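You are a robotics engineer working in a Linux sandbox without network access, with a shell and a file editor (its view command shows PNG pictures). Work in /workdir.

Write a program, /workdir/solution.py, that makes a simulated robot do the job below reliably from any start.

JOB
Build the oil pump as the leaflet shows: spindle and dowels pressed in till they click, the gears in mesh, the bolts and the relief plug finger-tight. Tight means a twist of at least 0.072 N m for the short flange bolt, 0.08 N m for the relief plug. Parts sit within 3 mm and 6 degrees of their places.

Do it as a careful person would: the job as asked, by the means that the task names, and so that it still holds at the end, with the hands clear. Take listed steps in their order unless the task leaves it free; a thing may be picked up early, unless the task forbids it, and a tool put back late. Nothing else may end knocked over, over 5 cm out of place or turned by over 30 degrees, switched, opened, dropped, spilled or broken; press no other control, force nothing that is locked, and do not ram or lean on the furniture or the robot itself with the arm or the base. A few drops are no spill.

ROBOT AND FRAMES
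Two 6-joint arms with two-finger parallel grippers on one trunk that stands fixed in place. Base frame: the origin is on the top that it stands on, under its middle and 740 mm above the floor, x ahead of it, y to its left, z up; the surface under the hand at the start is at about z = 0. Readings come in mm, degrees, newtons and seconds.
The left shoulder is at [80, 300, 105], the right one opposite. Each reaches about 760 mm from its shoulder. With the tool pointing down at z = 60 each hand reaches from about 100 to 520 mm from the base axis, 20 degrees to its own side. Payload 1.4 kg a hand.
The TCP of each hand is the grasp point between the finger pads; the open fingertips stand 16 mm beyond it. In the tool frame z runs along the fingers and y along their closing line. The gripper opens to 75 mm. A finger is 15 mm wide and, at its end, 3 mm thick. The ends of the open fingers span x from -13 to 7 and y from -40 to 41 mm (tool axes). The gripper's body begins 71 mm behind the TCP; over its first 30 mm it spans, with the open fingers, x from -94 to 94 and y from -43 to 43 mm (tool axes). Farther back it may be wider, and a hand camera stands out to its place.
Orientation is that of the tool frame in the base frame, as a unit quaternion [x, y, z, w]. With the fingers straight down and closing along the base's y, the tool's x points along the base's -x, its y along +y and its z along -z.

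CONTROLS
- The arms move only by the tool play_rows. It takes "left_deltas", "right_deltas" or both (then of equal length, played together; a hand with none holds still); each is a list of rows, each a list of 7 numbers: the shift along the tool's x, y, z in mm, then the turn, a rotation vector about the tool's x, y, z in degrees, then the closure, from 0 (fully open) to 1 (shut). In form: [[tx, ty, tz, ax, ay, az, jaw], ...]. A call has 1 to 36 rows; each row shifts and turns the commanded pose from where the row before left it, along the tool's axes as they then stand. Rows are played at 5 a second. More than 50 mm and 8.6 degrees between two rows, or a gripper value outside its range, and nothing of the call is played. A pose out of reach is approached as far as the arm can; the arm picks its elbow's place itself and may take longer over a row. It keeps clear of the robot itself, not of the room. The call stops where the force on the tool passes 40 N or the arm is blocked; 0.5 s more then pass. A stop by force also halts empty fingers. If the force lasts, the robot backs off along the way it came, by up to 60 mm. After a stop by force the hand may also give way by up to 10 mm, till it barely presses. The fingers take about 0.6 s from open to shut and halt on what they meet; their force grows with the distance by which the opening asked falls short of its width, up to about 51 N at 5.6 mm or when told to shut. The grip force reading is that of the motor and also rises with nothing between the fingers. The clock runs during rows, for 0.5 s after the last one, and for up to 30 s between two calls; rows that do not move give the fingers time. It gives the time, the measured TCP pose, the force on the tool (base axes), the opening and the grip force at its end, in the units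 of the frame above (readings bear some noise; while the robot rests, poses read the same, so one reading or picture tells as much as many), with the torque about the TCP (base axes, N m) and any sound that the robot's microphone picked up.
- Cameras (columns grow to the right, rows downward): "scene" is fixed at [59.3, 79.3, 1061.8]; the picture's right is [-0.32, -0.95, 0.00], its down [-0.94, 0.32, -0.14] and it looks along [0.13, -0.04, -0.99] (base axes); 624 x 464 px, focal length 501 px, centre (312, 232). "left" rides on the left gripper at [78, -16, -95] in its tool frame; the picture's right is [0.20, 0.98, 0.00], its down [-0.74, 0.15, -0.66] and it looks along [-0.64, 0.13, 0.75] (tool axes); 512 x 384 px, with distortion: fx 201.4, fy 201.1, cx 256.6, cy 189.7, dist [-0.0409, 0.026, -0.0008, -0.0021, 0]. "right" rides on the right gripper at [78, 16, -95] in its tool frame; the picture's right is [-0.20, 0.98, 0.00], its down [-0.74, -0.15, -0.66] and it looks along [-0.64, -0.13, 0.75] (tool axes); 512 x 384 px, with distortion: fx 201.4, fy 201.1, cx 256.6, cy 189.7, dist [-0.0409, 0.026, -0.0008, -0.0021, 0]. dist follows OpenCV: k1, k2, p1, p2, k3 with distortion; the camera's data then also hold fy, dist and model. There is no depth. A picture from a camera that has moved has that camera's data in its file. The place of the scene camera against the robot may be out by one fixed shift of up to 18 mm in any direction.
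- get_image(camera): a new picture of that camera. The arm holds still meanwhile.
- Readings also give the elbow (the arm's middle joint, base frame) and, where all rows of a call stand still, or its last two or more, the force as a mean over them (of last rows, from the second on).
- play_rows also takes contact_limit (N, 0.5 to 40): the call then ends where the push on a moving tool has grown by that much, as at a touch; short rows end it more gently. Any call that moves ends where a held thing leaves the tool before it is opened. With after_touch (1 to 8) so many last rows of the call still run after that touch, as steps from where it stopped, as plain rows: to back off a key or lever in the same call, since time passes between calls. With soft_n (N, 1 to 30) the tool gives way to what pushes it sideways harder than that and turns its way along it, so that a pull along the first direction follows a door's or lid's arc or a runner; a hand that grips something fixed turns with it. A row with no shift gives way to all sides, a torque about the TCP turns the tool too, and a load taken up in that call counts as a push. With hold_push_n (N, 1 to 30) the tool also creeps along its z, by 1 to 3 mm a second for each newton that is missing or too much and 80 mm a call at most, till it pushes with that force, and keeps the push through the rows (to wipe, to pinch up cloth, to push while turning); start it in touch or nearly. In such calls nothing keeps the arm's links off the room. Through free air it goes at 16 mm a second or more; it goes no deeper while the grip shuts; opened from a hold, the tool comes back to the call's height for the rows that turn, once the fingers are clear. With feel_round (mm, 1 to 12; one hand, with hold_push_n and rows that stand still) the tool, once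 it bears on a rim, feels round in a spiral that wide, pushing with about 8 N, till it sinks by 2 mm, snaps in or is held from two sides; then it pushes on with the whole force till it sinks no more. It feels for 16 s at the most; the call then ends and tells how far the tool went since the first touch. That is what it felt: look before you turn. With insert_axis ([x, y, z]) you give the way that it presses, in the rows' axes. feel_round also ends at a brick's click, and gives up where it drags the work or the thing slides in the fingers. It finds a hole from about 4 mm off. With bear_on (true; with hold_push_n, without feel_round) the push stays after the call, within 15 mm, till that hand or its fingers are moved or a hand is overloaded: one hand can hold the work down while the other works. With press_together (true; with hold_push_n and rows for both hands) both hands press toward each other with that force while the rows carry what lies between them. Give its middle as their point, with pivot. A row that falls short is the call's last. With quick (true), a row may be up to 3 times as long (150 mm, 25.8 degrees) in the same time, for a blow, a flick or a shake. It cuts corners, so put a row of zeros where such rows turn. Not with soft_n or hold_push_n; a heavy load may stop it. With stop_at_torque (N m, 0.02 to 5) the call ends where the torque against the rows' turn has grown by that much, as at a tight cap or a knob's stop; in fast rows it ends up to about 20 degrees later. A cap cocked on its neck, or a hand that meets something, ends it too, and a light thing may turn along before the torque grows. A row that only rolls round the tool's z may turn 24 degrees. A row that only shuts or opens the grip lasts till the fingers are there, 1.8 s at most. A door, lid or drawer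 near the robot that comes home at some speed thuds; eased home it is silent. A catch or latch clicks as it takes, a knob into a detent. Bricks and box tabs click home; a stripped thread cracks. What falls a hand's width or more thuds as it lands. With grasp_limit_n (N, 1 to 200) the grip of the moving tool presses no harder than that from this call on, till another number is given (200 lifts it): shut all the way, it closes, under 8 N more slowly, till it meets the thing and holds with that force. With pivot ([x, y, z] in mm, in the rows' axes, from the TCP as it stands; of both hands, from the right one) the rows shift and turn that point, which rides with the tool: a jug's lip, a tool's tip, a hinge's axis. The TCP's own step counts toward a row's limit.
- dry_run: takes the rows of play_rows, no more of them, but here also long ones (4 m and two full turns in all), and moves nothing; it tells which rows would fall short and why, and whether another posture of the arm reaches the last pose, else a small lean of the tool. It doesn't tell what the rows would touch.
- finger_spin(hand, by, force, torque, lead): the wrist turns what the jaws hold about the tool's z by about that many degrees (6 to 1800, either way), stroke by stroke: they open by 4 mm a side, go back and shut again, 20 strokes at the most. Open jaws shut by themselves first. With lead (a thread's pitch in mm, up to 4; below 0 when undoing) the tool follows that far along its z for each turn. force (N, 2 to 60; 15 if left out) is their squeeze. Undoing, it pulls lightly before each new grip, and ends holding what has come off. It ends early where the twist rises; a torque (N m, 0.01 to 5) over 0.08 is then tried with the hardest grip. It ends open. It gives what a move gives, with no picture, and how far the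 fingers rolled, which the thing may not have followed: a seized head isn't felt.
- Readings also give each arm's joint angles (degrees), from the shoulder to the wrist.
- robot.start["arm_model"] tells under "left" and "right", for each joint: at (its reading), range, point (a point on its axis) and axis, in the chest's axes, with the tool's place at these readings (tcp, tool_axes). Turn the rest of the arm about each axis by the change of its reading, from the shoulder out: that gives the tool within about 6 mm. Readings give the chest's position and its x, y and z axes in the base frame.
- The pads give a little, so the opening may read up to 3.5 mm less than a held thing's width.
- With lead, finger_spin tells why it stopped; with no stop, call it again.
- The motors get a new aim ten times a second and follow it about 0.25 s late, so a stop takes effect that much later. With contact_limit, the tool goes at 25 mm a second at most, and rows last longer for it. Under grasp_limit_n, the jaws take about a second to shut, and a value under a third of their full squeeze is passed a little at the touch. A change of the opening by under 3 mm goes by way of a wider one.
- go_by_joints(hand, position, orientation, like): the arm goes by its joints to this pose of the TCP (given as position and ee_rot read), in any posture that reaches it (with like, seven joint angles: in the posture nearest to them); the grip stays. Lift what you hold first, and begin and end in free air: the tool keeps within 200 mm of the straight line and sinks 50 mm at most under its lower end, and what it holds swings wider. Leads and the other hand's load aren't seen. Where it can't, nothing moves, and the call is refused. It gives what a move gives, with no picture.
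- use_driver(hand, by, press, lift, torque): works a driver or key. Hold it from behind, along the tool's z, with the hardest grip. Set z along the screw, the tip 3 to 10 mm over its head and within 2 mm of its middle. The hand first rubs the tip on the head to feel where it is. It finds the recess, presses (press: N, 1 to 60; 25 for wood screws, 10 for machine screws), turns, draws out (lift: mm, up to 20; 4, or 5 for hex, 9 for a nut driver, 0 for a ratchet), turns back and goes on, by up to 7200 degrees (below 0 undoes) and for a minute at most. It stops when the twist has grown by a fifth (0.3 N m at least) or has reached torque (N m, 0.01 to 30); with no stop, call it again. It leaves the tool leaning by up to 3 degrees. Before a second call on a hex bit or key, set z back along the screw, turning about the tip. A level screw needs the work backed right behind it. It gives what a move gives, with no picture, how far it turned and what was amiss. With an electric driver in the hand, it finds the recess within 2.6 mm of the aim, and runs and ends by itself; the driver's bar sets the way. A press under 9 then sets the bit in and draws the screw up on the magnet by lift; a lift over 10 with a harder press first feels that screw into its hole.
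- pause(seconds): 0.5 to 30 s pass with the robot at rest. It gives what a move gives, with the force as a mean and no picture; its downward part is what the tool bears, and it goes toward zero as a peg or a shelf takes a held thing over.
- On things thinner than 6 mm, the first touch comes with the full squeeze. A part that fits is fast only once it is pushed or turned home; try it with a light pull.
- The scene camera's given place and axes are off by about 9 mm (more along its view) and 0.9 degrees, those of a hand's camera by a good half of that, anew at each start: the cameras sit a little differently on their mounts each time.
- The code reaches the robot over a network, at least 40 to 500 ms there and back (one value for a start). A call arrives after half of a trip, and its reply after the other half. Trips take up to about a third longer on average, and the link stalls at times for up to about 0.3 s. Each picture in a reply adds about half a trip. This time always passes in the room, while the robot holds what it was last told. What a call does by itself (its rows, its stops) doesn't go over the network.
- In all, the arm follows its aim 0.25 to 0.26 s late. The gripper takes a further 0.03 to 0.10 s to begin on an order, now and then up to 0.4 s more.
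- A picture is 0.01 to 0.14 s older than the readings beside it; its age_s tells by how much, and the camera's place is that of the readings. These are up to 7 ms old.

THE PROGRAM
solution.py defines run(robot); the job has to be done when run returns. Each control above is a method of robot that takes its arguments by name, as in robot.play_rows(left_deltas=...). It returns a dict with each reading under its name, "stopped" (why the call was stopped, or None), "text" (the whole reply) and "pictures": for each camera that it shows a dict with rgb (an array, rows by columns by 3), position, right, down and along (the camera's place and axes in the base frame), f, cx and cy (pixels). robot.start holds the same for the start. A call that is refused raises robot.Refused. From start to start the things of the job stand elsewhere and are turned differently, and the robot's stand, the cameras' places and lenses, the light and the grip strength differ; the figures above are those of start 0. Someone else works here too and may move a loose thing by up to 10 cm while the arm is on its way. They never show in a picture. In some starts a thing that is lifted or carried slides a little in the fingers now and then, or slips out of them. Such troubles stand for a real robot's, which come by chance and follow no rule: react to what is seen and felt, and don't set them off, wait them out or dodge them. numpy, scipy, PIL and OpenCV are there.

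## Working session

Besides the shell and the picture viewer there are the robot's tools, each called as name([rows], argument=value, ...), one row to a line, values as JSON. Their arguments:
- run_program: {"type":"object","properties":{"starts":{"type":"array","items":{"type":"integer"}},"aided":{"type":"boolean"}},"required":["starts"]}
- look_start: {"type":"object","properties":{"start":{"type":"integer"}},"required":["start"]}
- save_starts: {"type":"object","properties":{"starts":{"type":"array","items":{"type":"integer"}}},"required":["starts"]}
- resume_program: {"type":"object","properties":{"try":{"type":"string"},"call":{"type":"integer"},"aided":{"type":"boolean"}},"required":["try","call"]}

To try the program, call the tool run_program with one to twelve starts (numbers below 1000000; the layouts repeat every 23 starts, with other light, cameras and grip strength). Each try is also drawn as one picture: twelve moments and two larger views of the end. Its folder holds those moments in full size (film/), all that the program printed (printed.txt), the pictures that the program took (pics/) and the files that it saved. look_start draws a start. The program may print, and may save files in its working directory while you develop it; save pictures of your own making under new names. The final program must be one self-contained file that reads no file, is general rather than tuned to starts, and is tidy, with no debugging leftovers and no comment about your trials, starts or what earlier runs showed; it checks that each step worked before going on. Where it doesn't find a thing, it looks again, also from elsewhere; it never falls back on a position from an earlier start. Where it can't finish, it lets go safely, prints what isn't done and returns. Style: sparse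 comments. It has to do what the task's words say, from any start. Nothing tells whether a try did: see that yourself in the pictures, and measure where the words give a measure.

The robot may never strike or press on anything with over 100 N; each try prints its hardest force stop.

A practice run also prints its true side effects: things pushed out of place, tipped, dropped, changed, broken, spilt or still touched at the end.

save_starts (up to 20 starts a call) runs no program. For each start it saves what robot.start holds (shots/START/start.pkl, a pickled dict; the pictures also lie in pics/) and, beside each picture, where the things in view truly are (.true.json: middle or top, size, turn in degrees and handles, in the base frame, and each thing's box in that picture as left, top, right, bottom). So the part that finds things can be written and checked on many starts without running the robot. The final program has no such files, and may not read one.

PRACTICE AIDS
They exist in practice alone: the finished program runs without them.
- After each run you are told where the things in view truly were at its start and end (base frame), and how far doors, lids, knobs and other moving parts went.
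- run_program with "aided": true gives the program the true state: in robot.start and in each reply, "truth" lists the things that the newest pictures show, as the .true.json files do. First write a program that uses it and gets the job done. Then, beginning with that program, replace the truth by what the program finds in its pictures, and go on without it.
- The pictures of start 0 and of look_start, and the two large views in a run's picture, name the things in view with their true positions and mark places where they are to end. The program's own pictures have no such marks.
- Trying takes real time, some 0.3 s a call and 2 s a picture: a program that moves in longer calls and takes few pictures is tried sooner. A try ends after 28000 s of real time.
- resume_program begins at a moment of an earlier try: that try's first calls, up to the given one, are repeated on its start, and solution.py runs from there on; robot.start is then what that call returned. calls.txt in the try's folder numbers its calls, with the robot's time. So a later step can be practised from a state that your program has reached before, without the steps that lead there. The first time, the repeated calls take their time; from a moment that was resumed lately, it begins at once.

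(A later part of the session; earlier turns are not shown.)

```bash
cd /workdir && cat src/h_bench.py src/i_rig.py
```

```text
# ------------------------------------------------------- what is on the bench

class Thing:
    """Its spot is replaced whenever it may have moved."""

    def __init__(self, kind, pose):
        self.kind, self.spot = kind, Spot(pose)

    @property
    def pose(self):
        return self.spot.pose

    def middle(self):
        return self.kind.middle(self.pose)

    def tilt(self):
        return math.acos(np.clip(self.pose[2, 2], -1, 1))


def shade(view, mask, points, grow=2):
    points = apply(inverse(view.pose), points)
    points = points[points[:, 2] > 0.42 * length(points[:, :2])]
    if len(points) > 2:
        paint(mask, view.pixels(points), 0, grow)


def matlike(cues):
    dark, solid, yellow = np.moveaxis(cues, -1, 0)
    return 1 - np.clip(np.maximum(np.maximum(solid, dark - 0.15 + solid / 2) / 0.85, abs(yellow) / 0.35), 0, 1)


def stroke(angle, half):
    end = np.rint(half * np.array([math.cos(angle), math.sin(angle)])).astype(int)
    return cv2.line(np.zeros((2 * half + 1,) * 2, np.uint8), half - end, half + end, 1)


def find_walls(view):
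    """The mat's far edges as outward normals and offsets: the bench's back may rise there."""
    mat = (matlike(cv2.blur(view.cues, (5, 5))) > 0.6).astype(np.uint8)
    count, labels, stats, _ = cv2.connectedComponentsWithStats(cv2.morphologyEx(mat, cv2.MORPH_OPEN, np.ones((5, 5))))
    large = [k for k in range(1, count) if stats[k, cv2.CC_STAT_AREA] > 400]
    if not large:
        return []
    pixels = cv2.approxPolyDP(cv2.convexHull(np.argwhere(np.isin(labels, large))[:, ::-1]), 3, True)[:, 0].astype(float)
    corners, walls = view.on_plane(pixels, 0)[:, :2], []
    for k in range(len(corners)):
        normal = unit((corners[k] - corners[k - 1])[::-1] * [1, -1])
        normal *= np.sign(normal @ (corners[k] - corners.mean(0)))
        if normal[0] > 0.5 and length(corners[k] - corners[k - 1]) > 500 and view.sees((pixels[k] + pixels[k - 1]) / 2):
            walls.append((normal, max(normal @ corners[k] + 30, 620)))
    return walls


def best_match(views, edges, poses, gap):
    """The pose at which edges agree best with many pictures, comparing so far to each side of them."""
    scores, usual = np.zeros(len(poses)), edges.moved(poses[len(poses) // 2])
    sides = np.array([[apply(pose, edges.points + s * edges.normals) for pose in poses] for s in (-gap, gap)])
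    for view in views:
        inner, outer = view.project(sides)
        agree = np.clip(edge_contrast(sample(view.cues, inner), sample(view.cues, outer), edges.kinds), 0, 1)
        facing = ((view.pose[:3, 3] - usual.points) * usual.normals).sum(1) > 20
        scores += ((agree - 0.2) * view.sees(inner) * (facing | (edges.points[:, 2] > 0))).sum(1)
    return poses[scores.argmax()]


def fit_upright(views, edges, pose, span, turn):
    shifts, turns = np.linspace(-span, span, 17), np.unique(np.linspace(-turn, turn, 5))
    return best_match(views, edges, [pose @ frame((x, y, 0), rot_z(yaw)) for x in shifts for y in shifts for yaw in turns], span / 9)


class Bench:
    """Where things are, as far as the pictures have shown it."""

    LOW, HIGH, CELL = np.array([-60.0, -720.0]), np.array([720.0, 720.0]), 2.5
    BALL = unit(np.vstack([np.eye(3), -np.eye(3), box_corners([-1] * 3, [1] * 3)])) * 1.15
    SHEET = np.array([(x, y, z) for x in range(-215, 216, 43) for z in range(0, 271, 30) for y in (0.463 * z - 5, 193 - 0.26 * z)])

    def __init__(self, models):
        self.models, self.sightings, self.things, self.fitted = models, [], [], []
        self.fixtures = [Thing(POLE, frame())] + [Thing(PLATE, frame(base)) for base in BASES.values()]
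        self.leaflet, self.walls, self.mat, self.last_seen = None, [], None, {}

    def all(self, kind):
        return [thing for thing in self.things if thing.kind is kind]

    def body(self):
        return self.all(BODY)[0]

    def missing(self, kind):
        return kind.count - len(self.all(kind)) - sum(other is kind for other, _ in self.fitted)

    def seat_of(self, kind):
        return next((seat for other, seat in self.fitted if other is kind), None)

    def lose(self, kind, place):
        self.last_seen[kind] = place

    def forget(self, thing):
        self.things.remove(thing)
        self.lose(thing.kind, thing.middle())

    def put(self, kind, pose):
        tilt = min(np.multiply(kind.tilts, DEG), key=lambda each: abs(math.cos(each) - pose[2, 2]))
        yaw = math.atan2(pose[1, 2], pose[0, 2]) if tilt else heading(pose)
        self.things.append(Thing(kind, kind.resting(kind.middle(pose) * [1, 1, 0], yaw, tilt)))

    def contents(self, without=None):
        items = [(thing.kind, thing.pose) for thing in self.things + self.fixtures if thing is not without]
        return items + [(kind, body.pose @ seat) for kind, seat in self.fitted for body in self.all(BODY)]

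    def slabs(self, without=None):
        return [slab for kind, pose in self.contents(without) for slab in kind.slabs(pose)]

    def space_at(self, points, without=None):
        gaps = [slab_distance(points, self.slabs(without)), [self.on_mat(point) for point in points]]
        return np.min(gaps + ([] if self.leaflet is None else [leaflet_distance(points, self.leaflet)]), 0)

    def edges(self, kind):
        if kind is not BODY:
            return kind.edges
        lid = self.seat_of(COVER)
        edges = BODY.edges if lid is None else COVER.edges.moved(lid) + TOWER_BORE
        for part, seat in self.fitted:
            if part in (BOLT, PLUG) or lid is None and part is not SPINDLE:
                edges = edges[length((edges.points - seat[:3, 3])[:, :2]) > part.box[:, 0].max() + 1]
        return edges

    def share_seen(self, view, thing, border=3):
        return view.sees(view.project(apply(thing.pose, self.edges(thing.kind).points)), border).mean()

    def prepare(self, view, without=None):
        """Gives a hand's picture its true pose and marks where it shows more than mat."""
        model = self.models[view.camera]
        view.pose = model.camera(view.joints)[0]
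        view.free = np.ones_like(view.free)
        hide_gripper(view, model.mount)
        for hull in view.load.kind.hulls if view.load else ():
            paint(view.free, view.pixels(apply(inverse(model.mount) @ view.load.hold, hull)), 0, 4)
        view.plain = view.free.copy()
        hulls = [apply(pose, hull) for kind, pose in self.contents(without) for hull in kind.hulls]
        for side, joints in view.arms.items():
            spheres = arm_spheres(side, 40)
            spheres = spheres[(spheres[:, 4] > 15) & (spheres[:, 0] < (3 if side == view.camera else 7))]
            centres = self.models[side].centres(self.models[side].true_joints(joints), spheres)
            hulls += [centre + radius * self.BALL for centre, radius in zip(centres, spheres[:, 4])]
        if self.leaflet is not None:
            hulls.append(apply(self.leaflet, self.SHEET))
        for hull in hulls:
            shade(view, view.plain, hull)

    def sight(self, view, thing, doubt, span):
        """A sighting of a large thing near where it is thought to be, or None."""
        edges, pose = self.edges(thing.kind), inverse(view.pose) @ thing.pose
        if self.share_seen(view, thing) < 0.12 + doubt / 30 or length(pose[:3, 3]) > 480:
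            return None
        bare = np.ones_like(view.free)
        for part, seat in self.fitted if thing.kind is BODY else ():
            for hull in (apply(seat, hull) for hull in part.hulls):
                if hull[:, 2].max() > 52:
                    paint(bare, view.pixels(apply(pose, np.maximum(hull, (-np.inf, -np.inf, 44)))), 0, 2)
        edges = edges[sample(bare, edges.in_picture(view, pose)[0][None])[0] > 0]
        pixels, normals = edges.in_picture(view, pose)
        spread = camera_spread(inverse(pose), doubt, doubt * DEG / 3)
        shift, _ = best_shift(view, pixels, normals, edges.kinds, span, 2)
        start = move_for_shift(view, pose, edges.points, shift, spread)
        move, information, found = fit_edges([(view, pose, edges)], spread, (7, 5, 4, 3, 2, 1.5), start)
        if found < (0.55 if thing.kind in (BODY, COVER) else 0.9):
            return None
        return Sighting(view, thing.spot, pose @ twist(move), information)

    def locate(self, view, thing):
        """Corrects a thing's place from a close picture. Gives its pose as that picture has it, or None."""
        if thing.kind in SMALL:
            return self.locate_small(view, thing)
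        trial = Thing(thing.kind, thing.pose)
        sighting = self.sight(view, trial, 3, 8)
        if sighting is None:
            trial.spot.pose, score = search(view, self.edges(thing.kind), thing.pose[:2, 3] - 125, thing.pose[:2, 3] + 125)
            sighting = self.sight(view, trial, 3, 8) if score > 0.5 else None
        if sighting is None:
            return None
        self.sightings.append(sighting)
        self.calibrate((30, 6, 4, 4))
        if sighting not in self.sightings:
            return None
        thing.spot, top = trial.spot, self.edges(thing.kind).points.mean(0)
        seen = self.models[view.camera].camera(view.joints)[0] @ sighting.pose
        return shifted(thing.pose, apply(seen, top) - apply(thing.pose, top))

    def locate_small(self, view, thing):
        kind, tilt, pose = thing.kind, thing.tilt(), thing.pose
        self.prepare(view, thing)
        yaw = math.atan2(-pose[0, 1], pose[1, 1])
        turns = np.arange(-2, 3) * kind.period / 5 if kind.period and not 0.1 < tilt < 3 else [0]
        starts = [(*(thing.middle()[:2] + shift), 12 * (yaw + turn)) for turn in turns for shift in itertools.product((0, -2.5, 2.5), repeat=2)]
        posed = functools.partial(resting_pose, kind, tilt)
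        numbers, score, most = fit_part(kind, [Patch(view, thing.middle(), kind.radius + 22)], posed, starts, [1.5, 1.5, 1.5])
        if score < 0.25 * most + 3:
            return None
        thing.spot = Spot(posed(numbers))
        return thing.pose

    def measure_load(self, view):
        """The load as it truly sits in the fingers."""
        (kind, hold), model, view = view.load, self.models[view.camera], copy.copy(view)
        view.free = np.ones_like(view.free)
        hide_gripper(view, model.mount, 2)
        tip, fits = inverse(model.mount) @ frame(TIP), []
        spread = np.diag(np.square([0.3, 0.25, 0.3, 0.5 * DEG, 2.5 * DEG, (3 if kind.period == TOOTH else 0.5) * DEG]))
        spread[:3, :3] += np.outer(*[(1.2, 0, 1.2)] * 2)
        for slide, lean in itertools.product((0, -1.5, 1.5, 3), (0, -7, 7)):
            start, part = np.array([slide, 0, slide, 0, lean * DEG, 0]), frame(-TIP) @ hold
            edges = Edges(kind.edges.points, kind.edges.normals, ANY) if kind is COVER else kind.silhouette(view, tip @ twist(start) @ part)
            move, _, found = fit_edges([(view, tip, edges.moved(part))], spread, (3, 2, 1.5, 1.5), start)
            fits.append((found - 0.02 * length(move[:3]) - 0.4 * abs(move[4]), frame(TIP) @ twist(move) @ part))
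        found, seen = max(fits, key=lambda fit: fit[0])
        return Load(kind, seen if found > 0.4 else hold)

    def read_idler(self, view):
        """Notes how the fitted idler's teeth stand. Tells whether they were seen."""
        seat, angles = self.seat_of(IDLER), np.arange(0, 360, 4) * DEG
        points = seat[:3, 3] + np.array([rot_z(angle) @ (radius, 0, IDLER.height) for radius in (14, 15, 16, 17) for angle in angles])
        pixels = view.project(apply(self.body().pose, points))
        seen = view.sees(pixels)
        if seen.mean() < 0.4:
            return False
        light = -sample(view.cues, pixels[None])[0, seen, 0]
        wave = np.mean((light - light.mean()) * np.exp(9j * np.tile(angles, 4)[seen])) / (light.std() + 0.02)
        if abs(wave) > 0.25:
            seat[:3, :3] = rot_z(np.angle(wave) / 9)
        return abs(wave) > 0.25

    def shows_fitted(self, view, kind):
        if self.locate(view, self.body()) is None:
            return False
        if kind is PLUNGER:
            stuck = self.body().pose @ frame((*TOWER_AXIS, 42))
            return Patch(view, PLUNGER.middle(stuck), 30).compare(PLUNGER, stuck)[0] <= 0
        return kind is COVER or self.read_idler(view)

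    def calibrate(self, rounds=(6, 4, 4)):
        if self.sightings:
            misfits = adjust(self.models, self.sightings, rounds)
            self.sightings = [s for s, misfit in zip(self.sightings, misfits) if misfit < 40]

    def find_large(self, kind, views):
        best, score = None, 0.74
        for view in sorted(views, key=lambda view: abs(view.pose[1, 3])):
            if score < 0.88:
                middle = view.on_plane(view.centre - (0, 60), 0)[:2]
                best, score = max((best, score), search(view, self.edges(kind), middle - 240, middle + 240), key=lambda hit: hit[1])
        return best

    def find_leaflet(self, view):
        pose, score = search(view, leaflet_edges(), (300, -500), (750, 500), 4.0, np.arange(-160, -19, 1.5) * DEG)
        if score > 0.62:
            self.leaflet = pose

    def take_in(self, views):
        """Finds the large things in the first pictures and calibrates the arms on them."""
        for doubt, span, rounds in ((8, 40, (1000, 100, 20, 6, 4, 4)), (5, 20, (20, 6, 4, 4)), (3, 8, (6, 4, 4))):
            for view in views:
                self.prepare(view)
            for kind in LARGE:
                if self.missing(kind) and (pose := self.find_large(kind, views)) is not None:
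                    self.things.append(Thing(kind, pose))
            large = [thing for thing in self.things if thing.kind in LARGE]
            for thing in large if self.sightings else ():
                thing.spot.pose = best_match(views, thing.kind.edges, [thing.pose, thing.pose @ HALF_TURN], 1.8)
            self.sightings = [s for view in views for thing in large if (s := self.sight(view, thing, doubt, span))]
            self.calibrate(rounds)
            self.things = [thing for thing in self.things if any(s.spot is thing.spot for s in self.sightings)]
        for fixture in self.fixtures:
            fixture.spot.pose = fit_upright(views, fixture.kind.edges, fixture.pose, 20, 0)
        if self.leaflet is not None:
            for span, turn in ((96, 4 * DEG), (32, 2 * DEG), (12, 1 * DEG)):
                self.leaflet = fit_upright(views, leaflet_edges(), self.leaflet, span, turn)

    def unexplained(self, views):
        """Places on the mat where all pictures show something small that isn't known."""
        grid, images, peaks = ground_grid(self.LOW, self.HIGH, self.CELL), [], []
        for view in views:
            mat = matlike(view.cues)
            telling = (view.plain > 0) | (mat > 0.6)
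            images.append(np.dstack([telling * (1 - mat), telling]).astype(np.float32))
        for height in (5, 19, 37):
            total = np.zeros(grid.shape[:2] + (2,), np.float32)
            for view, image in zip(views, images):
                points = apply(inverse(view.pose), grid + height * UP)
                weight = (points[..., 2] > 0.45 * length(points)) * (length(points) < 620) * (400 / length(points)) ** 2
                total += cv2.remap(image, view.pixels(points).astype(np.float32), None, cv2.INTER_LINEAR) * weight[..., None]
            share = total[..., 0] / (total[..., 1] + 0.1)
            if self.mat is None:
                bare = cv2.erode(((share < 0.3) & (total[..., 1] > 0.3)).astype(np.uint8), np.ones((9, 9)))
                self.mat = cv2.convexHull(grid[bare > 0, :2].astype(np.float32))
            long = np.max([cv2.morphologyEx(share, cv2.MORPH_OPEN, stroke(k * 15 * DEG, 14)) for k in range(12)], 0)
            peaks.append(cv2.GaussianBlur(share - long, (0, 0), 0.8))
        peak = np.max(peaks, 0)
        labels, count = ndimage.label((peak > 0.3) & (peak > 0.7 * cv2.dilate(peak, np.ones((7, 7)))))
        places = [grid[labels == k].mean(0) for k in 1 + np.argsort(ndimage.minimum(-peak, labels, range(1, count + 1)))]
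        return [place for place in places if place[0] > -15 and self.on_mat(place) > 0 and slab_distance(place + 2 * UP, self.slabs()) > 3]

    def on_mat(self, place):
        return cv2.pointPolygonTest(self.mat, (float(place[0]), float(place[1])), True)

    def patches(self, views, place, radius, count=4):
        place = place + 15 * UP
        clear = [view for view in views if view.sees(view.project(place)) and length(view.pose[:3, 3] - place) < 620]
        around = place + 14 * self.BALL

        def worth(view):
            return sample(view.plain, view.project(around)[None]).mean() ** 2 / length(view.pose[:3, 3] - place)
        return [Patch(view, place, radius, 0.3 if len(views) == 1 else 0.5) for view in sorted(clear, key=worth)[-count:]]

    def identify(self, views, place, kinds=SMALL):
        """The small part that explains the pictures round a place best, after its quality."""
        patches, tries = self.patches(views, place, 58), []
        for kind in kinds:
            for tilt in np.multiply(kind.tilts, DEG):
                yaws = np.arange(12) * 30 * DEG if 0 < tilt < 3 else np.arange(4) * kind.period / 4 if kind.period else [0]
                starts = [(*place[:2], 12 * yaw) for yaw in yaws]
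                posed = functools.partial(resting_pose, kind, tilt)
                tries.append((*fit_part(kind, patches, posed, starts, [3, 3, 3], effort=20), kind, posed))
        fits = [(*fit_part(kind, patches, posed, [numbers], [3, 3, 3], effort=100), kind, posed)
                for numbers, _, _, kind, posed in sorted(tries, key=lambda fit: fit[1])[-5:]]
        numbers, score, most, kind, posed = max(fits, key=lambda fit: fit[1])
        return score / (most + 15) * (length(numbers[:2] - place[:2]) < 22), Thing(kind, posed(numbers))

    def find_small(self, views):
        for view in views:
            self.prepare(view)
        found = []
        for place in self.unexplained(views):
            if all(quality < 0.3 or length((thing.middle() - place)[:2]) > 12 for quality, thing in found):
                found.append(self.identify(views, place))
        for quality, thing in sorted(found, key=lambda hit: -hit[0]):
            if quality > 0.3 and self.missing(thing.kind) and slab_distance(thing.middle() * [1, 1, 0] + 2 * UP, self.slabs()) > 3:
                self.things.append(thing)

    def find_again(self, kind, views):
        if kind in SMALL:
            self.find_small(views)
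        elif (pose := self.find_large(kind, views)) is not None:
            self.things.append(Thing(kind, best_match(views, self.edges(kind), [pose, pose @ HALF_TURN], 1.8)))

    def sight_small(self, views):
        """Adds the small parts to what the arms are calibrated on."""
        for thing, view in itertools.product([thing for thing in self.things if thing.kind in SMALL], views):
            corners = view.project(apply(thing.pose, thing.kind.corners))
            if not view.sees(corners, 8).all() or length(view.pose[:3, 3] - thing.middle()) > 450:
                continue
            self.prepare(view, thing)
            if sample(view.plain, corners[None]).min() == 0:
                continue
            ray = thing.middle() - view.pose[:3, 3]
            across = np.linalg.svd(ray[None])[2][1:]
            numbers, score, most = fit_part(thing.kind, [Patch(view, thing.middle(), thing.kind.radius + 20)],
                                            lambda shift: shifted(thing.pose, shift @ across), [(0, 0)], [1.5, 1.5], effort=60)
            if score > 0.5 * most:
                slope = np.hstack([across @ thing.pose[:3, :3], np.cross(thing.kind.height / 2 * UP, across @ thing.pose[:3, :3])])
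                pose = inverse(view.pose) @ shifted(thing.pose, numbers @ across)
                self.sightings.append(Sighting(view, thing.spot, pose, slope.T @ slope * (view.focal[0] / 0.3 / length(ray)) ** 2))
        self.calibrate()


# ------------------------------------------------------ moving and looking

FLOOR, CARRY = 57.0, 76.0  # no loose part is taller than the first; hands and loads travel above the second
STATIONS = np.array([[46, -31, 107, 79, 12, -108], [7, 7, 95, 82, 42, -104], [27, -8, 104, 83, -27, 56],
                     [-12, -7, 111, 72, -47, 81], [-29, -20, 123, 53, -28, 111], [-7, 5, 96, 77, -30, 104],
                     [49, 2, 98, 79, -35, 114], [94, -43, 127, 78, -20, 111]]) * DEG
PARKED = np.array([72, -22, 112, 84, 0, 108]) * DEG
MIRRORED = {"left": np.ones(6), "right": np.array([-1, 1, 1, 1, -1, -1.0])}


class Rig:
    """Both arms, and the bench as they have seen it."""

    def __init__(self, robot):
        self.robot, self.readings, self.snaps, self.last_view = robot, robot.start, 0, {}
        self.arms = [Arm(self, side) for side in SIDES]
        self.bench = Bench({arm.side: arm.model for arm in self.arms})
        self.random = np.random.default_rng(0)

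    def call(self, name, **arguments):
        try:
            reply = getattr(self.robot, name)(**arguments)
        except self.robot.Refused as refusal:
            reply = {"stopped": f"refused: {refusal}", "text": ""}
        self.readings = {**self.readings, **reply}
        self.snaps += any(line.startswith("heard") and ("snap" in line or "click" in line) for line in reply["text"].splitlines())
        return reply

    def other(self, arm):
        return self.arms[arm is self.arms[0]]

    def room(self, arm, opening=None, without=None, floor=FLOOR):
        """The obstacles as they are now; with an opening, as the bare hand will find them down at its work."""
        other, load = self.other(arm), []
        posture, spheres = PARKED * MIRRORED[other.side], arm_spheres(other.side, 75)
        if opening is None:
            posture, opening = other.posture(), max(arm.opening, arm.width())
            load = [(*corner, 2) for corner in apply(arm.load.hold, arm.load.kind.box)] if arm.load else []
        else:
            floor = -10.0
        spheres = spheres[spheres[:, 4] > 4]
        return Room(arm.model, arm_spheres(arm.side, opening, load), (other.model.centres(posture, spheres), spheres[:, 4]),
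                    self.bench.slabs(without), self.bench.leaflet, self.bench.walls, floor)

    def travel(self, arm, posture, floor=FLOOR):
        for margin in (15, 18, 10, 5):
            route = self.room(arm, floor=floor).route(arm.posture(arm.command), posture, margin, self.random)
            if route and arm.clear_of_itself(commands := arm.way_through(route[1:])):
                arm.play(commands)
                if length(arm.read_pose()[:3, 3] - arm.command[:3, 3]) > 8:
                    arm.anchor(1)
                if length(arm.pose()[:3, 3] - arm.model.tool(posture)[:3, 3]) < 16:
                    return
            elif arm.load is None and arm.opening < arm.width() - 3:
                arm.play([arm.opening])
        raise Barred(f"there is no free way for the {arm.side} arm")

    def park(self, arm):
        if abs(arm.posture() - PARKED * MIRRORED[arm.side]).max() > 8 * DEG:
            self.travel(arm, PARKED * MIRRORED[arm.side])

    def hover(self, arm, pose):
        """Takes the hand to carrying height behind a pose, with the other arm out of its way."""
        posture = arm.model.posture(raised(pose, arm.load), 30, 1)
        self.park(self.other(arm))
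        if posture is not None:
            with contextlib.suppress(Barred):
                self.travel(arm, posture)
                if arm.clear_of_itself(arm.way_to(pose, 30)):
                    return
        arm.barred.append(pose)
        raise Barred(f"the {arm.side} hand has to come another way")

    def rise(self, arm, straight=14):
        pose = arm.pose()
        if raised(pose, arm.load)[2, 3] > pose[2, 3] + 8:
            stops = between(pose, shifted(pose, straight * UP), 7)
            stops += between(stops[-1], raised(stops[-1], arm.load), 20)
            arm.play([arm.aim(stop) for stop in [pose] + stops + stops[-1:]])

    def look(self, arm):
        view = View(arm.side, self.call("get_image", camera=arm.side)["pictures"][arm.side], arm.width())
        view.arms, view.load = {each.side: each.joints() for each in self.arms}, arm.load
        if view.joints is None:
            view.joints = arm.joints()
        self.bench.prepare(view)
        self.last_view[arm.side] = view
        return view

    def survey(self, arm, scatter=0.0):
        views = []
        for k, station in enumerate(STATIONS * MIRRORED[arm.side]):
            station = np.clip(station + scatter * self.random.normal(size=6), JOINT_LOW + 4 * DEG, JOINT_HIGH - 4 * DEG)
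            arm.opening = 10.5 if k % 4 else 75.0
            if self.room(arm, floor=80).clearance(station) > 8:
                with contextlib.suppress(Trouble):
                    self.travel(arm, arm.model.true_joints(station), 80)
                    views.append(self.look(arm))
        self.park(arm)
        return views

    def get_bearings(self):
        scene, views = View("scene", self.robot.start["pictures"]["scene"]), []
        self.bench.find_leaflet(scene)
        self.bench.walls = find_walls(scene)
        for scatter in (0, 6 * DEG, 10 * DEG):
            for arm in self.arms:
                views += self.survey(arm, scatter)
            own = {arm: [view for view in views if view.camera == arm.side] for arm in self.arms}
            if min(map(len, own.values())) >= 4:
                for arm in self.arms:
                    arm.model.mount = find_mount(own[arm])
                self.bench.take_in(views)
                if self.bench.all(BODY):
                    self.bench.find_small(views)
                    self.bench.sight_small(views)
                    return
        raise Trouble("the pump body isn't to be seen")

    def view_of(self, place, bearing):
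        """A close picture of a place, looking about along a bearing from the nearer arm's line to it."""
        arm = min(self.arms, key=lambda each: length(place - BASES[each.side]))
        arm.opening, outwards = 75.0, math.atan2(*(place - BASES[arm.side])[1::-1])
        self.park(self.other(arm))
        for back, turn in itertools.product((55, 120, 200), (0, 20, -20, 40, -40, 70, -70)):
            yaw = outwards + bearing + turn * DEG
            posture = arm.model.posture(hand_down(place * [1, 1, 0] + rot_z(yaw) @ [-back, 0, 125], yaw), 16, 2)
            if posture is not None and self.room(arm).clearance(posture) > 16:
                with contextlib.suppress(Trouble):
                    self.travel(arm, posture)
                    return [self.look(arm)]
        return []

    def pictures_for(self, kind):
        """Ever wider sets of new pictures in which a missing thing may show."""
        if kind in self.bench.last_seen:
            place = self.bench.last_seen.pop(kind)
            yield [view for bearing in (-85, 0, 85) for view in self.view_of(place, bearing * DEG)]
            yield [view for arm in self.arms for view in self.park(self.other(arm)) or self.survey(arm, 2 * DEG)]
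        for side in (1, -1):
            places = [np.array([x, side * y, 0.0]) for x in (120, 260, 400) for y in (60, 210, 360, 510)]
            bearings = self.random.uniform(-100, 100, len(places)) * DEG
            yield [view for place, bearing in zip(places, bearings) if self.bench.on_mat(place) > 0
                   for view in self.view_of(place, bearing)]

    def find(self, kind):
        for views in () if self.bench.all(kind) else self.pictures_for(kind):
            self.bench.find_again(kind, views)
            if self.bench.all(kind):
                break
        if not self.bench.all(kind):
            raise Trouble(f"the {kind.name} isn't to be seen")
        return self.bench.all(kind)


def backed(pose, height):
    """A pose drawn back along the fingers till it is so much higher."""
    return shifted(pose, height * pose[:3, 2] / min(pose[2, 2], -0.5))


def raised(pose, load):
    points = np.vstack([[TIP], apply(load.hold, load.kind.corners)]) if load else [TIP]
    return backed(pose, CARRY - apply(pose, points)[:, 2].min())
```

```bash
cd /workdir && cat src/j_plan.py
```

```text
# ---------------------------------------------------------------- planning

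# From the foot: the fingertips' height on a standing part and the pads' place on a lying one.
# Then the least and most that the fingers may read on it, and how far they open to let it go.
Handling = collections.namedtuple("Handling", "tips lying least most release")
HANDLING = {DOWEL: Handling(15, 17, 6, 11, 18), SPINDLE: Handling(29, 33, 8, 13, 20),
            IDLER: Handling(12, 14, 32, 40, 46), DRIVE: Handling(42, 48, 8, 13, 22),
            BOLT: Handling(29.3, 26, 5, 18, 24), PLUNGER: Handling(11, 12, 12, 17, 25),
            PLUG: Handling(28.5, 24, 9, 25, 34), COVER: Handling(2, 0, 54, 60, 70)}

# Heights of the part's foot in the body: where it first meets something, is let go, and ends.
Step = collections.namedtuple("Step", "kind place entry depth seat")
STEPS = ([Step(DOWEL, hole, 34, 23, 23) for hole in DOWEL_HOLES]
         + [Step(SPINDLE, IDLER_AXIS, 14, 3, 3), Step(IDLER, IDLER_AXIS, 43, 25, 14),
            Step(DRIVE, DRIVE_AXIS, 23.7, 4, 4), Step(COVER, (0, 0), 60, 34, 34.3)]
         + [Step(BOLT, hole, 49, 31.5, 24) for hole in BOLT_HOLES]
         + [Step(PLUNGER, TOWER_AXIS, 49.5, 40.5, 8), Step(PLUG, TOWER_AXIS, 49.5, 31.3, 26.8)])
PITCH = {BOLT: 1.25, PLUG: 1.5}

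Reach = collections.namedtuple("Reach", "cost pose")
Grasp = collections.namedtuple("Grasp", "cost arm pose hold")
Seating = collections.namedtuple("Seating", "cost pose swing")  # swing: how far the hand can turn from there, clockwise
Placing = collections.namedtuple("Placing", "moves pose")  # moves: how often it has to be set down after this

LEANS = np.array([0, 10, -10, 20, -20, 30, -30, 37, -37, 44, -44]) * DEG


def cheapest(options):
    return min(filter(None, options), key=lambda option: option[0], default=None)


def slant(hold):
    """The lean at which the hand holds its part upright."""
    return math.atan2(-hold[0, 2], -hold[2, 2])


def squared(hold):
    """A hold once the flat pads have centred and straightened the part."""
    hold = frame(TIP, rot(np.cross(hold[:3, 2], unit(hold[:3, 2] * [1, 0, 1])))) @ frame(-TIP) @ hold
    return shifted(hold, (0, -hold[1, 3], 0))


def column(arm, room, pose, below, above, least):
    """How well the hand can come to a pose and go on straight down, or None."""
    posture = arm.model.posture(pose, 3, 3)
    if posture is None or arm.is_barred(reached := arm.model.tool(posture)):
        return None
    stops = [shifted(reached, z * UP) for z in np.arange(-below, 0, 9)] + [backed(reached, min(z, above)) for z in (0, 8, 18, 30, 45, 99)]
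    postures = [arm.model.posture(stop, 12, 1) for stop in stops]
    gap = -1 if any(each is None for each in postures) else room.clearance(np.array(postures)).min()
    tilt = length(reached[:3, 2] - pose[:3, 2]) / DEG
    cramp = max(0, 12 - joint_margin(posture) / DEG)
    return Reach(5 * tilt + 0.3 * max(0, 12 - gap) ** 2 + 0.5 * cramp, reached) if gap > least else None


def ways_to_take(kind, pose, lean):
    """Sets of tool poses, each with a cost, that give the same hold on a part."""
    handling, axis = HANDLING[kind], pose[:3, 2]

    def tool(point, yaw, deeper=0):
        placed = hand_down(apply(pose, point), yaw, lean) @ frame(deeper * UP - TIP)
        return shifted(placed, max(0, 1 - apply(placed, [(-8, 0, 16), (6, 0, 16)])[:, 2].min()) * UP)

    if kind is COVER:
        return [[(abs(x) / 2, tool((x, 0, handling.tips), heading(pose) + turn))] for x in (0, 16, -16) for turn in (0, math.pi)]
    if abs(axis[2]) < 0.95:
        return [[(0, tool(handling.lying * UP, math.atan2(axis[1], axis[0]) + turn, 4))] for turn in (0, math.pi)]
    turns = np.arange(0, 360, 20 if kind is IDLER else 15) * DEG
    return [[(abs(wrap(turn, FLAT)) / DEG * (kind in PITCH), tool((handling.tips if axis[2] > 0 else 9) * UP, heading(pose) + math.pi / 2 + turn))
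             for turn in turns]]


class Planner:
    """Works out how a part gets to its seat, if need be by way of the bench and the other hand."""

    def __init__(self, rig, step, thing=None):
        self.rig, self.bench, self.step, self.kind, self.thing = rig, rig.bench, step, step.kind, thing
        release = HANDLING[step.kind].release
        self.opening = min(75, release + 12)
        self.wide = {arm: rig.room(arm, self.opening, thing) for arm in rig.arms}
        self.narrow = {arm: rig.room(arm, release, thing) for arm in rig.arms}
        self.seatings, self.moves = {}, {}

    def grasps(self, pose, leans):
        for lean, arm in itertools.product(leans, self.rig.arms):
            for ways in ways_to_take(self.kind, pose, lean):
                options, now = [], arm.pose()
                for cost, tool in ways:
                    if reach := column(arm, self.wide[arm], tool, 0, CARRY, 2.5):
                        cost += reach.cost + abs(lean) / DEG + 2 * length(tool[:3, 0] - now[:3, 0])
                        options.append(Grasp(cost, arm, reach.pose, squared(inverse(reach.pose) @ pose)))
                if options:
                    yield cheapest(options)

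    def seat_yaws(self):
        if self.kind is COVER:
            return [0.0]
        if self.kind is DRIVE:
            return np.arange(9) * TOOTH - heading(self.bench.seat_of(IDLER))
        return np.arange(0, -360, -10) * DEG

    def seating(self, arm, hold):
        """The best pose with the part just over its seat, or None."""
        key = arm, round(slant(hold) / DEG), self.kind in (COVER, DRIVE) and tuple(np.round(hold[0], 1))
        if key not in self.seatings:
            steep = abs(slant(hold)) > (6 if self.kind in PITCH else 23) * DEG
            self.seatings[key] = None if steep else cheapest(self.seatings_for(arm, hold))
        return self.seatings[key]

    def seatings_for(self, arm, hold):
        step, body, reaches = self.step, self.bench.body().pose, []
        foot = apply(body, (*step.place, step.entry + 4))
        for yaw in self.seat_yaws():
            tool = frame(foot, body[:3, :3] @ rot_z(yaw)) @ inverse(hold)
            below = min(foot[2] - (step.seat if step.kind in PITCH else step.depth), apply(tool, TIP)[2] - max(step.entry, 34) - 6)
            reaches.append(column(arm, self.narrow[arm], tool, max(below, 9 * (step.kind is IDLER)), CARRY - foot[2], 1))
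        for k, reach in enumerate(reaches):
            run = list(itertools.takewhile(bool, (reaches * 2)[k:k + (19 if step.kind in PITCH else 1)]))
            flats = (len(run) - 1) // 6
            if run and (flats or step.kind not in PITCH):
                cost = max(each.cost for each in run[:6 * flats + 1]) + (60 / flats if flats else 0)
                cost -= 0.12 * min(apply(inverse(reach.pose), body[:3, 3])[0], 20)
                yield Seating(cost, shifted(reach.pose, foot - (reach.pose @ hold)[:3, 3]), flats * FLAT)

    def moves_from(self, pose):
        """How often a part that rests in this pose has to be set down before it can be fitted."""
        if pose[2, 2] < 0.95:
            return 2 if any(abs(slant(grasp.hold)) < 56 * DEG for grasp in self.grasps(pose, LEANS[5:])) else 9
        grasps = list(self.grasps(pose, LEANS[:1]))
        return 0 if any(grasp.cost < 16 and self.seating(grasp.arm, grasp.hold) for grasp in grasps) else 1 if grasps else 9

    def free_places(self, arm):
        places = ground_grid((110, -620), (470, 621), 20).reshape(-1, 3)
        own, far = (length(places - BASES[each.side]) for each in (arm, self.rig.other(arm)))
        space = self.bench.space_at(places, self.thing) - length(self.kind.corners[:, :2]).max()
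        worth = np.minimum(space, 60) - 0.3 * np.maximum(far - 400, 0) - 0.3 * np.maximum(own - 390, 0)
        worth[(space < 14) | (own < 190) | (own > 465)] = -np.inf
        for _ in range(24):
            if worth.max() > -np.inf:
                place = places[worth.argmax()]
                worth[length(places - place) < 45] = -np.inf
                yield place

    def placing(self, arm, hold):
        """The best way to set a held part down, or None."""
        for tilt in np.multiply(self.kind.tilts[:2], DEG * np.sign(slant(hold))):
            if abs(slant(hold) - tilt) < 62 * DEG:
                break
        else:
            return None
        best, places = None, list(self.free_places(arm))
        for k, place in enumerate(places):
            reaches = []
            for yaw in np.arange(0, 360, 15) * DEG:
                tool = hand_down((0, 0, 0), yaw, slant(hold) - tilt)
                lowest = apply(tool @ hold, self.kind.corners)[:, 2].min()
                tool = shifted(tool, place - (*self.kind.middle(tool @ hold)[:2], lowest))
                reaches.append(column(arm, self.wide[arm], tool, 0, CARRY, 5))
            for reach in sorted(filter(None, reaches), key=lambda each: each.cost)[:24 if self.kind is COVER or tilt else 1]:
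                best = cheapest([best, Placing(self.moves_from(reach.pose @ hold) + reach.cost / 100, reach.pose)])
                if best.moves < (2.1 if tilt else 0.04 + 0.02 * k):
                    return best
        return best

    def direct_grasp(self):
        for leans in (LEANS[:1], LEANS[1:5] if self.thing.tilt() < 0.3 else LEANS[1:]):
            best = cheapest(grasp._replace(cost=grasp.cost + seating.cost) for grasp in self.grasps(self.thing.pose, leans)
                            if (seating := self.seating(grasp.arm, grasp.hold)))
            if best:
                return best
        return None

    def relay_grasp(self):
        best = None
        for grasp in sorted(self.grasps(self.thing.pose, LEANS), key=lambda each: each.cost + 2 * abs(slant(each.hold)) / DEG)[:6]:
            if placing := self.placing(grasp.arm, grasp.hold):
                best = cheapest([best, grasp._replace(cost=grasp.cost + 100 * (1 + placing.moves))])
                if placing.moves < 1:
                    break
        return best

    def viewpoint(self, arm, pose):
        """A pose near this one from which the load shows against the mat, with the body beside it."""
        view, room, body = copy.copy(self.rig.last_view[arm.side]), self.rig.room(arm), self.bench.body()
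        view.opening, view.load = arm.width(), arm.load
        self.bench.prepare(view)
        options = []
        for radius, angle in itertools.product((25, 50, 75, 100, 130, 160), np.arange(0, 360, 20) * DEG):
            posture = arm.model.posture(shifted(raised(pose, arm.load), radius * rot_z(angle)[:, 0]), 9, 2)
            if posture is not None and room.clearance(posture) > 10 and not arm.is_barred(tool := arm.model.tool(posture)):
                view.pose = tool @ arm.model.mount
                rays = apply(tool @ arm.load.hold, self.kind.box) - view.pose[:3, 3]
                behind = np.vstack([view.pose[:3, 3] + rays * (z - view.pose[2, 3]) / np.minimum(rays[:, 2:], -20) for z in (0, 16, 32, 48)])
                cost = 5 * max(0, 6 - self.bench.space_at(behind).min()) - 250 * self.bench.share_seen(view, body, 25)
                options.append(Reach(cost + 0.2 * radius + 0.3 * length(view.pose[:3, 3] - body.pose[:3, 3]), tool))
        return cheapest(options).pose if options else pose
```

```bash
cd /workdir && cat src/k_job.py
```

```text
# ----------------------------------------------------------------- fitting

WIGGLE = np.array([0, 0.7, 1, 0.94, 0.86, 0.77, 0.69, 0.6, 0.51, 0.4, 0.3, 0, 0])


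class Descent:
    """Lowers a held part along an upright line; the soft joints limit the force."""

    def __init__(self, arm, pose, height):
        self.arm, self.level, self.foot = arm, shifted(pose, -height * UP), arm.load.hold[:3, 3]

    def at(self, height):
        return shifted(self.level, height * UP)

    def offset(self):
        return apply(self.arm.pose(), self.foot) - apply(self.level, self.foot)

    def height(self):
        return self.offset()[2]

    def wiggle(self, count, spin=0.0):
        """Rubs the part round on what it rests on, the wider the oftener that has been tried."""
        arm, pose, radius = self.arm, self.at(self.height() - 2.5), 3.5 + 0.8 * max(0, count - 1)
        pivot, commands = apply(pose, self.foot), []
        for k, share in enumerate(WIGGLE):
            move = frame(pivot + share * radius * rot_z(1.9 * k + count)[:, 0], rot_z(share * spin * math.sin(0.9 * k))) @ frame(-pivot)
            commands.append(arm.aim(move @ pose, 1.6))
        arm.play(commands)
        arm.command = shifted(arm.command, 0.6 * np.clip(self.offset(), -2, 2) * [1, 1, 0])

    def slide_in(self, depth, spin):
        height, stalls = self.height() + 2, 0
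        for _ in range(30):
            before, height = height, self.height()
            stalls = stalls + 1 if height > before - 1.2 else 0
            if height < depth + min(1.2 * stalls, 3.5) or stalls > 8:
                break
            if stalls:
                self.wiggle(stalls - 1, min(stalls, 6) * spin)
            else:
                self.arm.line(self.at(max(height - 10, depth - 4)), 3.4)
        if height > depth + 3.5:
            raise Trouble("it doesn't go in")

    def press_in(self, entry):
        arm, snaps = self.arm, self.arm.rig.snaps
        arm.line(self.at(entry - 6), 3.4)
        for count in range(6):
            if count or self.height() > entry - 1:
                self.wiggle(count)
            touched = self.height()
            for force in (4, 8, 12, 16, 20, 24):
                if force > 12 and self.height() > max(entry - 4, touched - 2.5):
                    break
                command = arm.aim(self.at(self.height()), force)
                arm.play(between(arm.command, command, 4) + [command])
                if arm.rig.snaps > snaps:
                    return
        raise Trouble("it doesn't click home")

    def touch_down(self):
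        for _ in range(4):
            before = self.height()
            self.arm.line(self.at(before - 7), 2.4)
            if self.height() > before - 1.2:
                return


class Screwing:
    """Turns a bolt or the plug down with the fingers, stroke by stroke."""

    TIGHT, FIRM = 0.15, 0.115  # torque readings, which hold some 0.03 N m of the wrist's own friction

    def __init__(self, arm, step, seating):
        self.arm, self.step, self.handling = arm, step, HANDLING[step.kind]
        self.first = self.yaw = heading(seating.pose) + math.pi
        self.last, self.turned, self.axis = self.first - seating.swing, 0.0, None
        self.thread = (step.depth - step.seat) / PITCH[step.kind] * 2 * math.pi

    def tool(self, yaw):
        foot = self.step.seat + (self.step.depth - self.step.seat) * max(0, 1 - self.turned / self.thread)
        return hand_down(self.axis + (foot + self.handling.tips) * UP, yaw) @ frame(-TIP)

    def arc(self, end, pace, force=0.0):
        yaws, self.yaw = np.linspace(self.yaw, end, math.ceil(abs(end - self.yaw) / (pace * DEG) - 1e-6) + 1), end
        return [self.arm.aim(self.tool(yaw), force) for yaw in yaws[1:]]

    def take_back(self, yaw):
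        self.arm.play([self.arm.aim(self.tool(self.yaw)), self.handling.release] + self.arc(yaw, 22.5), quick=True)
        miss = apply(self.arm.pose(), TIP) - apply(self.tool(yaw), TIP)
        if length(miss) > 2.6:
            self.arm.settle(self.tool(yaw), 1.5)

    def stroke(self, opening, pace, force, **options):
        start = self.yaw
        free = self.arm.play([opening] + self.arc(self.last, pace, force), **options)
        if not free:
            self.yaw += wrap(heading(self.arm.pose()) + math.pi - self.yaw - math.pi / 2) + math.pi / 2
        self.turned += start - self.yaw
        if self.arm.reading("gripper_force") < 5 or self.arm.width() < self.handling.least:
            raise Trouble("the fingers lost its head")
        return free

    def run_down(self):
        light = {BOLT: 10, PLUG: 16}[self.step.kind]
        while self.turned < self.thread + 8 * math.pi:
            if self.turned + self.yaw - self.last < self.thread - 100 * DEG:
                self.stroke(light if self.turned else 0, 22.5, 1 if self.turned else 3, quick=True)
            elif not self.stroke(light, 6, 1 if self.turned < self.thread else 3, stop_at_torque=0.12):
                return
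            self.take_back(self.first)
        raise Trouble("it doesn't get tight")

    def tighten(self):
        """Turns on by small steps and opens the fingers under load. Tells whether it was tight."""
        square = self.first - (self.first - self.yaw) % FLAT
        self.take_back(square if square - self.last > 45 * DEG else self.first)
        self.arm.settle(self.tool(self.yaw))
        self.arm.play([0, self.arm.aim(self.tool(self.yaw), 4)])
        torques, firm = [0.0, 0.0], 0
        while self.yaw > self.last and firm < 6 and np.mean(torques[-2:]) < self.TIGHT and len(torques) < 26:
            self.arm.play(self.arc(self.yaw - (2 if torques[-1] > 0.08 else 3.5) * DEG, 4, 4) * 2)
            torques.append(self.arm.reading("wrist_torque")[2])
            firm = firm + 1 if np.mean(torques[-3:]) > self.FIRM else 0
        self.arm.play([self.arm.aim(self.tool(self.yaw), 0.5)] * 2 + [self.handling.release])
        return firm >= 6 or np.mean(torques[-2:]) >= self.TIGHT


# ----------------------------------------------------------------- the job

class Job:
    def __init__(self, robot):
        self.rig = Rig(robot)
        self.bench, self.done = self.rig.bench, 0

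    def build(self):
        self.rig.get_bearings()
        for step in STEPS[self.done:]:
            arm, seating, body = self.insist(step, self.fit, 8)
            if step.kind in PITCH:
                self.insist(step, functools.partial(self.screw, Screwing(arm, step, seating), body), 5)
            self.done += 1

    def insist(self, step, action, attempts):
        attempt = 0
        for count in range(8 * attempts):
            try:
                if count:
                    self.draw_back()
                return action(step, attempt)
            except Trouble as trouble:
                print(f"{step.kind.name}: {trouble}")
                attempt += not isinstance(trouble, Barred)
            if attempt == attempts:
                break
        raise Trouble(f"gave up on the {step.kind.name}")

    def draw_back(self):
        for arm in self.rig.arms:
            if arm.load is None and arm.opening < arm.width() + 1 < 70 and arm.reading("gripper_force") > 5:
                arm.let_go(min(75, arm.width() + 14))
            self.rig.rise(arm, 28)

    def choose_grasp(self, step, things):
        planners = [Planner(self.rig, step, thing) for thing in things]
        for way in (Planner.direct_grasp, Planner.relay_grasp):
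            if best := cheapest((grasp.cost, grasp, planner) for planner in planners if (grasp := way(planner))):
                return best[1:]
        self.bench.forget(things[0])
        raise Trouble("no hand can take it where it is")

    def pick_up(self, step):
        rig, kind = self.rig, step.kind
        grasp, planner = self.choose_grasp(step, rig.find(kind))
        grasp.arm.opening = planner.opening
        rig.hover(grasp.arm, grasp.pose)
        if self.bench.locate(rig.look(grasp.arm), planner.thing) is None:
            self.bench.forget(planner.thing)
            raise Trouble("it is no longer where it was")
        (_, arm, pose, _), planner = self.choose_grasp(step, [planner.thing])
        arm.opening = planner.opening
        rig.hover(arm, pose)
        arm.settle(pose)
        arm.play([0])
        self.bench.forget(planner.thing)
        if not HANDLING[kind].least < arm.width() < HANDLING[kind].most:
            arm.let_go(planner.opening)
            raise Trouble("the fingers missed it")
        arm.load = Load(kind, squared(inverse(arm.pose()) @ planner.thing.pose))
        rig.rise(arm)
        return arm

    def set_down(self, arm, step):
        planner = Planner(self.rig, step)
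        placing = planner.placing(arm, arm.load.hold)
        if placing is None:
            raise Trouble("there is no place to set it down")
        self.rig.hover(arm, placing.pose)
        meant = placing.pose @ arm.load.hold
        arm.load = self.bench.measure_load(self.rig.look(arm))
        pose = shifted(meant @ inverse(arm.load.hold), 5 * UP)
        arm.settle(shifted(pose, 6 * UP), 2)
        arm.line(pose, 3)
        Descent(arm, pose, 5).touch_down()
        self.bench.put(step.kind, arm.pose() @ arm.load.hold)
        arm.let_go(planner.opening)
        self.rig.rise(arm)

    def fetch(self, step, afresh):
        """Gets the part into a hand that can fit it, and looks at both it and the body."""
        arm = next((arm for arm in self.rig.arms if arm.load), None)
        for _ in range(6):
            if arm and (afresh or not self.bench.all(BODY)):
                arm = self.set_down(arm, step)
            self.rig.find(BODY)
            arm, afresh, planner = arm or self.pick_up(step), True, Planner(self.rig, step)
            if seating := planner.seating(arm, arm.load.hold):
                self.rig.hover(arm, planner.viewpoint(arm, seating.pose))
                view = self.rig.look(arm)
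                self.sight_body(view)
                arm.load = self.bench.measure_load(view)
                if step.kind is DRIVE:
                    self.bench.read_idler(view)
                if seating := Planner(self.rig, step).seating(arm, arm.load.hold):
                    return arm, seating
        raise Trouble("no hand can bring it to its seat")

    def sight_body(self, view):
        pose = self.bench.locate(view, self.bench.body())
        if pose is None:
            raise Trouble("the pump body isn't where it was")
        return pose

    def fit(self, step, attempt):
        arm, seating = self.fetch(step, afresh=attempt % 3 == 0)
        planned = self.bench.body().pose
        self.rig.hover(arm, seating.pose)
        arm.line(shifted(seating.pose, 5 * UP), 12, 2)
        view = self.rig.look(arm)
        body = self.sight_body(view) if self.bench.share_seen(view, self.bench.body()) > 0.3 else planned
        pose = body @ inverse(planned) @ seating.pose
        if length((pose - seating.pose)[:3, 3]) > 3:
            raise Trouble("the pump body has moved")
        arm.settle(pose, 0.8)
        descent = Descent(arm, pose, step.entry + 4)
        if step.kind in (DOWEL, SPINDLE):
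            descent.press_in(step.entry)
        else:
            descent.slide_in(step.depth, {DRIVE: 3.5 * DEG, COVER: 0.8 * DEG}.get(step.kind, 0))
        self.bench.fitted.append((step.kind, frame((*step.place, step.seat))))
        if step.kind in PITCH:
            arm.load = None
        else:
            arm.let_go(HANDLING[step.kind].release)
            self.rig.rise(arm)
            self.confirm(arm, step)
        return arm, seating, body

    def confirm(self, arm, step):
        """Looks whether a part that was let go before it was home has got there."""
        if step.kind in (IDLER, COVER, PLUNGER):
            for bearing in (None, -60 * DEG, 60 * DEG):
                views = [self.rig.look(arm)] if bearing is None else self.rig.view_of(self.bench.body().middle(), bearing)
                if any(self.bench.shows_fitted(view, step.kind) for view in views):
                    return
            self.bench.fitted.pop()
            raise Trouble("it isn't in its place")

    def screw(self, screwing, body, step, attempt):
        arm = screwing.arm
        if attempt:
            arm.opening, screwing.yaw = screwing.handling.release, screwing.first
            self.rig.hover(arm, screwing.tool(screwing.first))
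            body = self.sight_body(self.rig.look(arm))
        screwing.axis = apply(body, (*step.place, 0))
        if attempt:
            arm.settle(screwing.tool(screwing.first))
        screwing.run_down()
        if not screwing.tighten():
            raise Trouble("it isn't tight yet")
        self.rig.rise(arm)

    def finish(self):
        """Sets down what is still held and takes both hands away."""
        for arm in self.rig.arms:
            with contextlib.suppress(Trouble):
                self.draw_back()
                if arm.load:
                    self.set_down(arm, STEPS[self.done])
            with contextlib.suppress(Trouble):
                self.rig.park(arm)


def run(robot):
    job = Job(robot)
    try:
        job.build()
    except Trouble as trouble:
        print(f"Stopped: {trouble}")
    job.finish()
    left = [step.kind.name for step in STEPS[job.done:]]
    print("Not fitted: " + ", ".join(left) if left else "The pump is built.")
```

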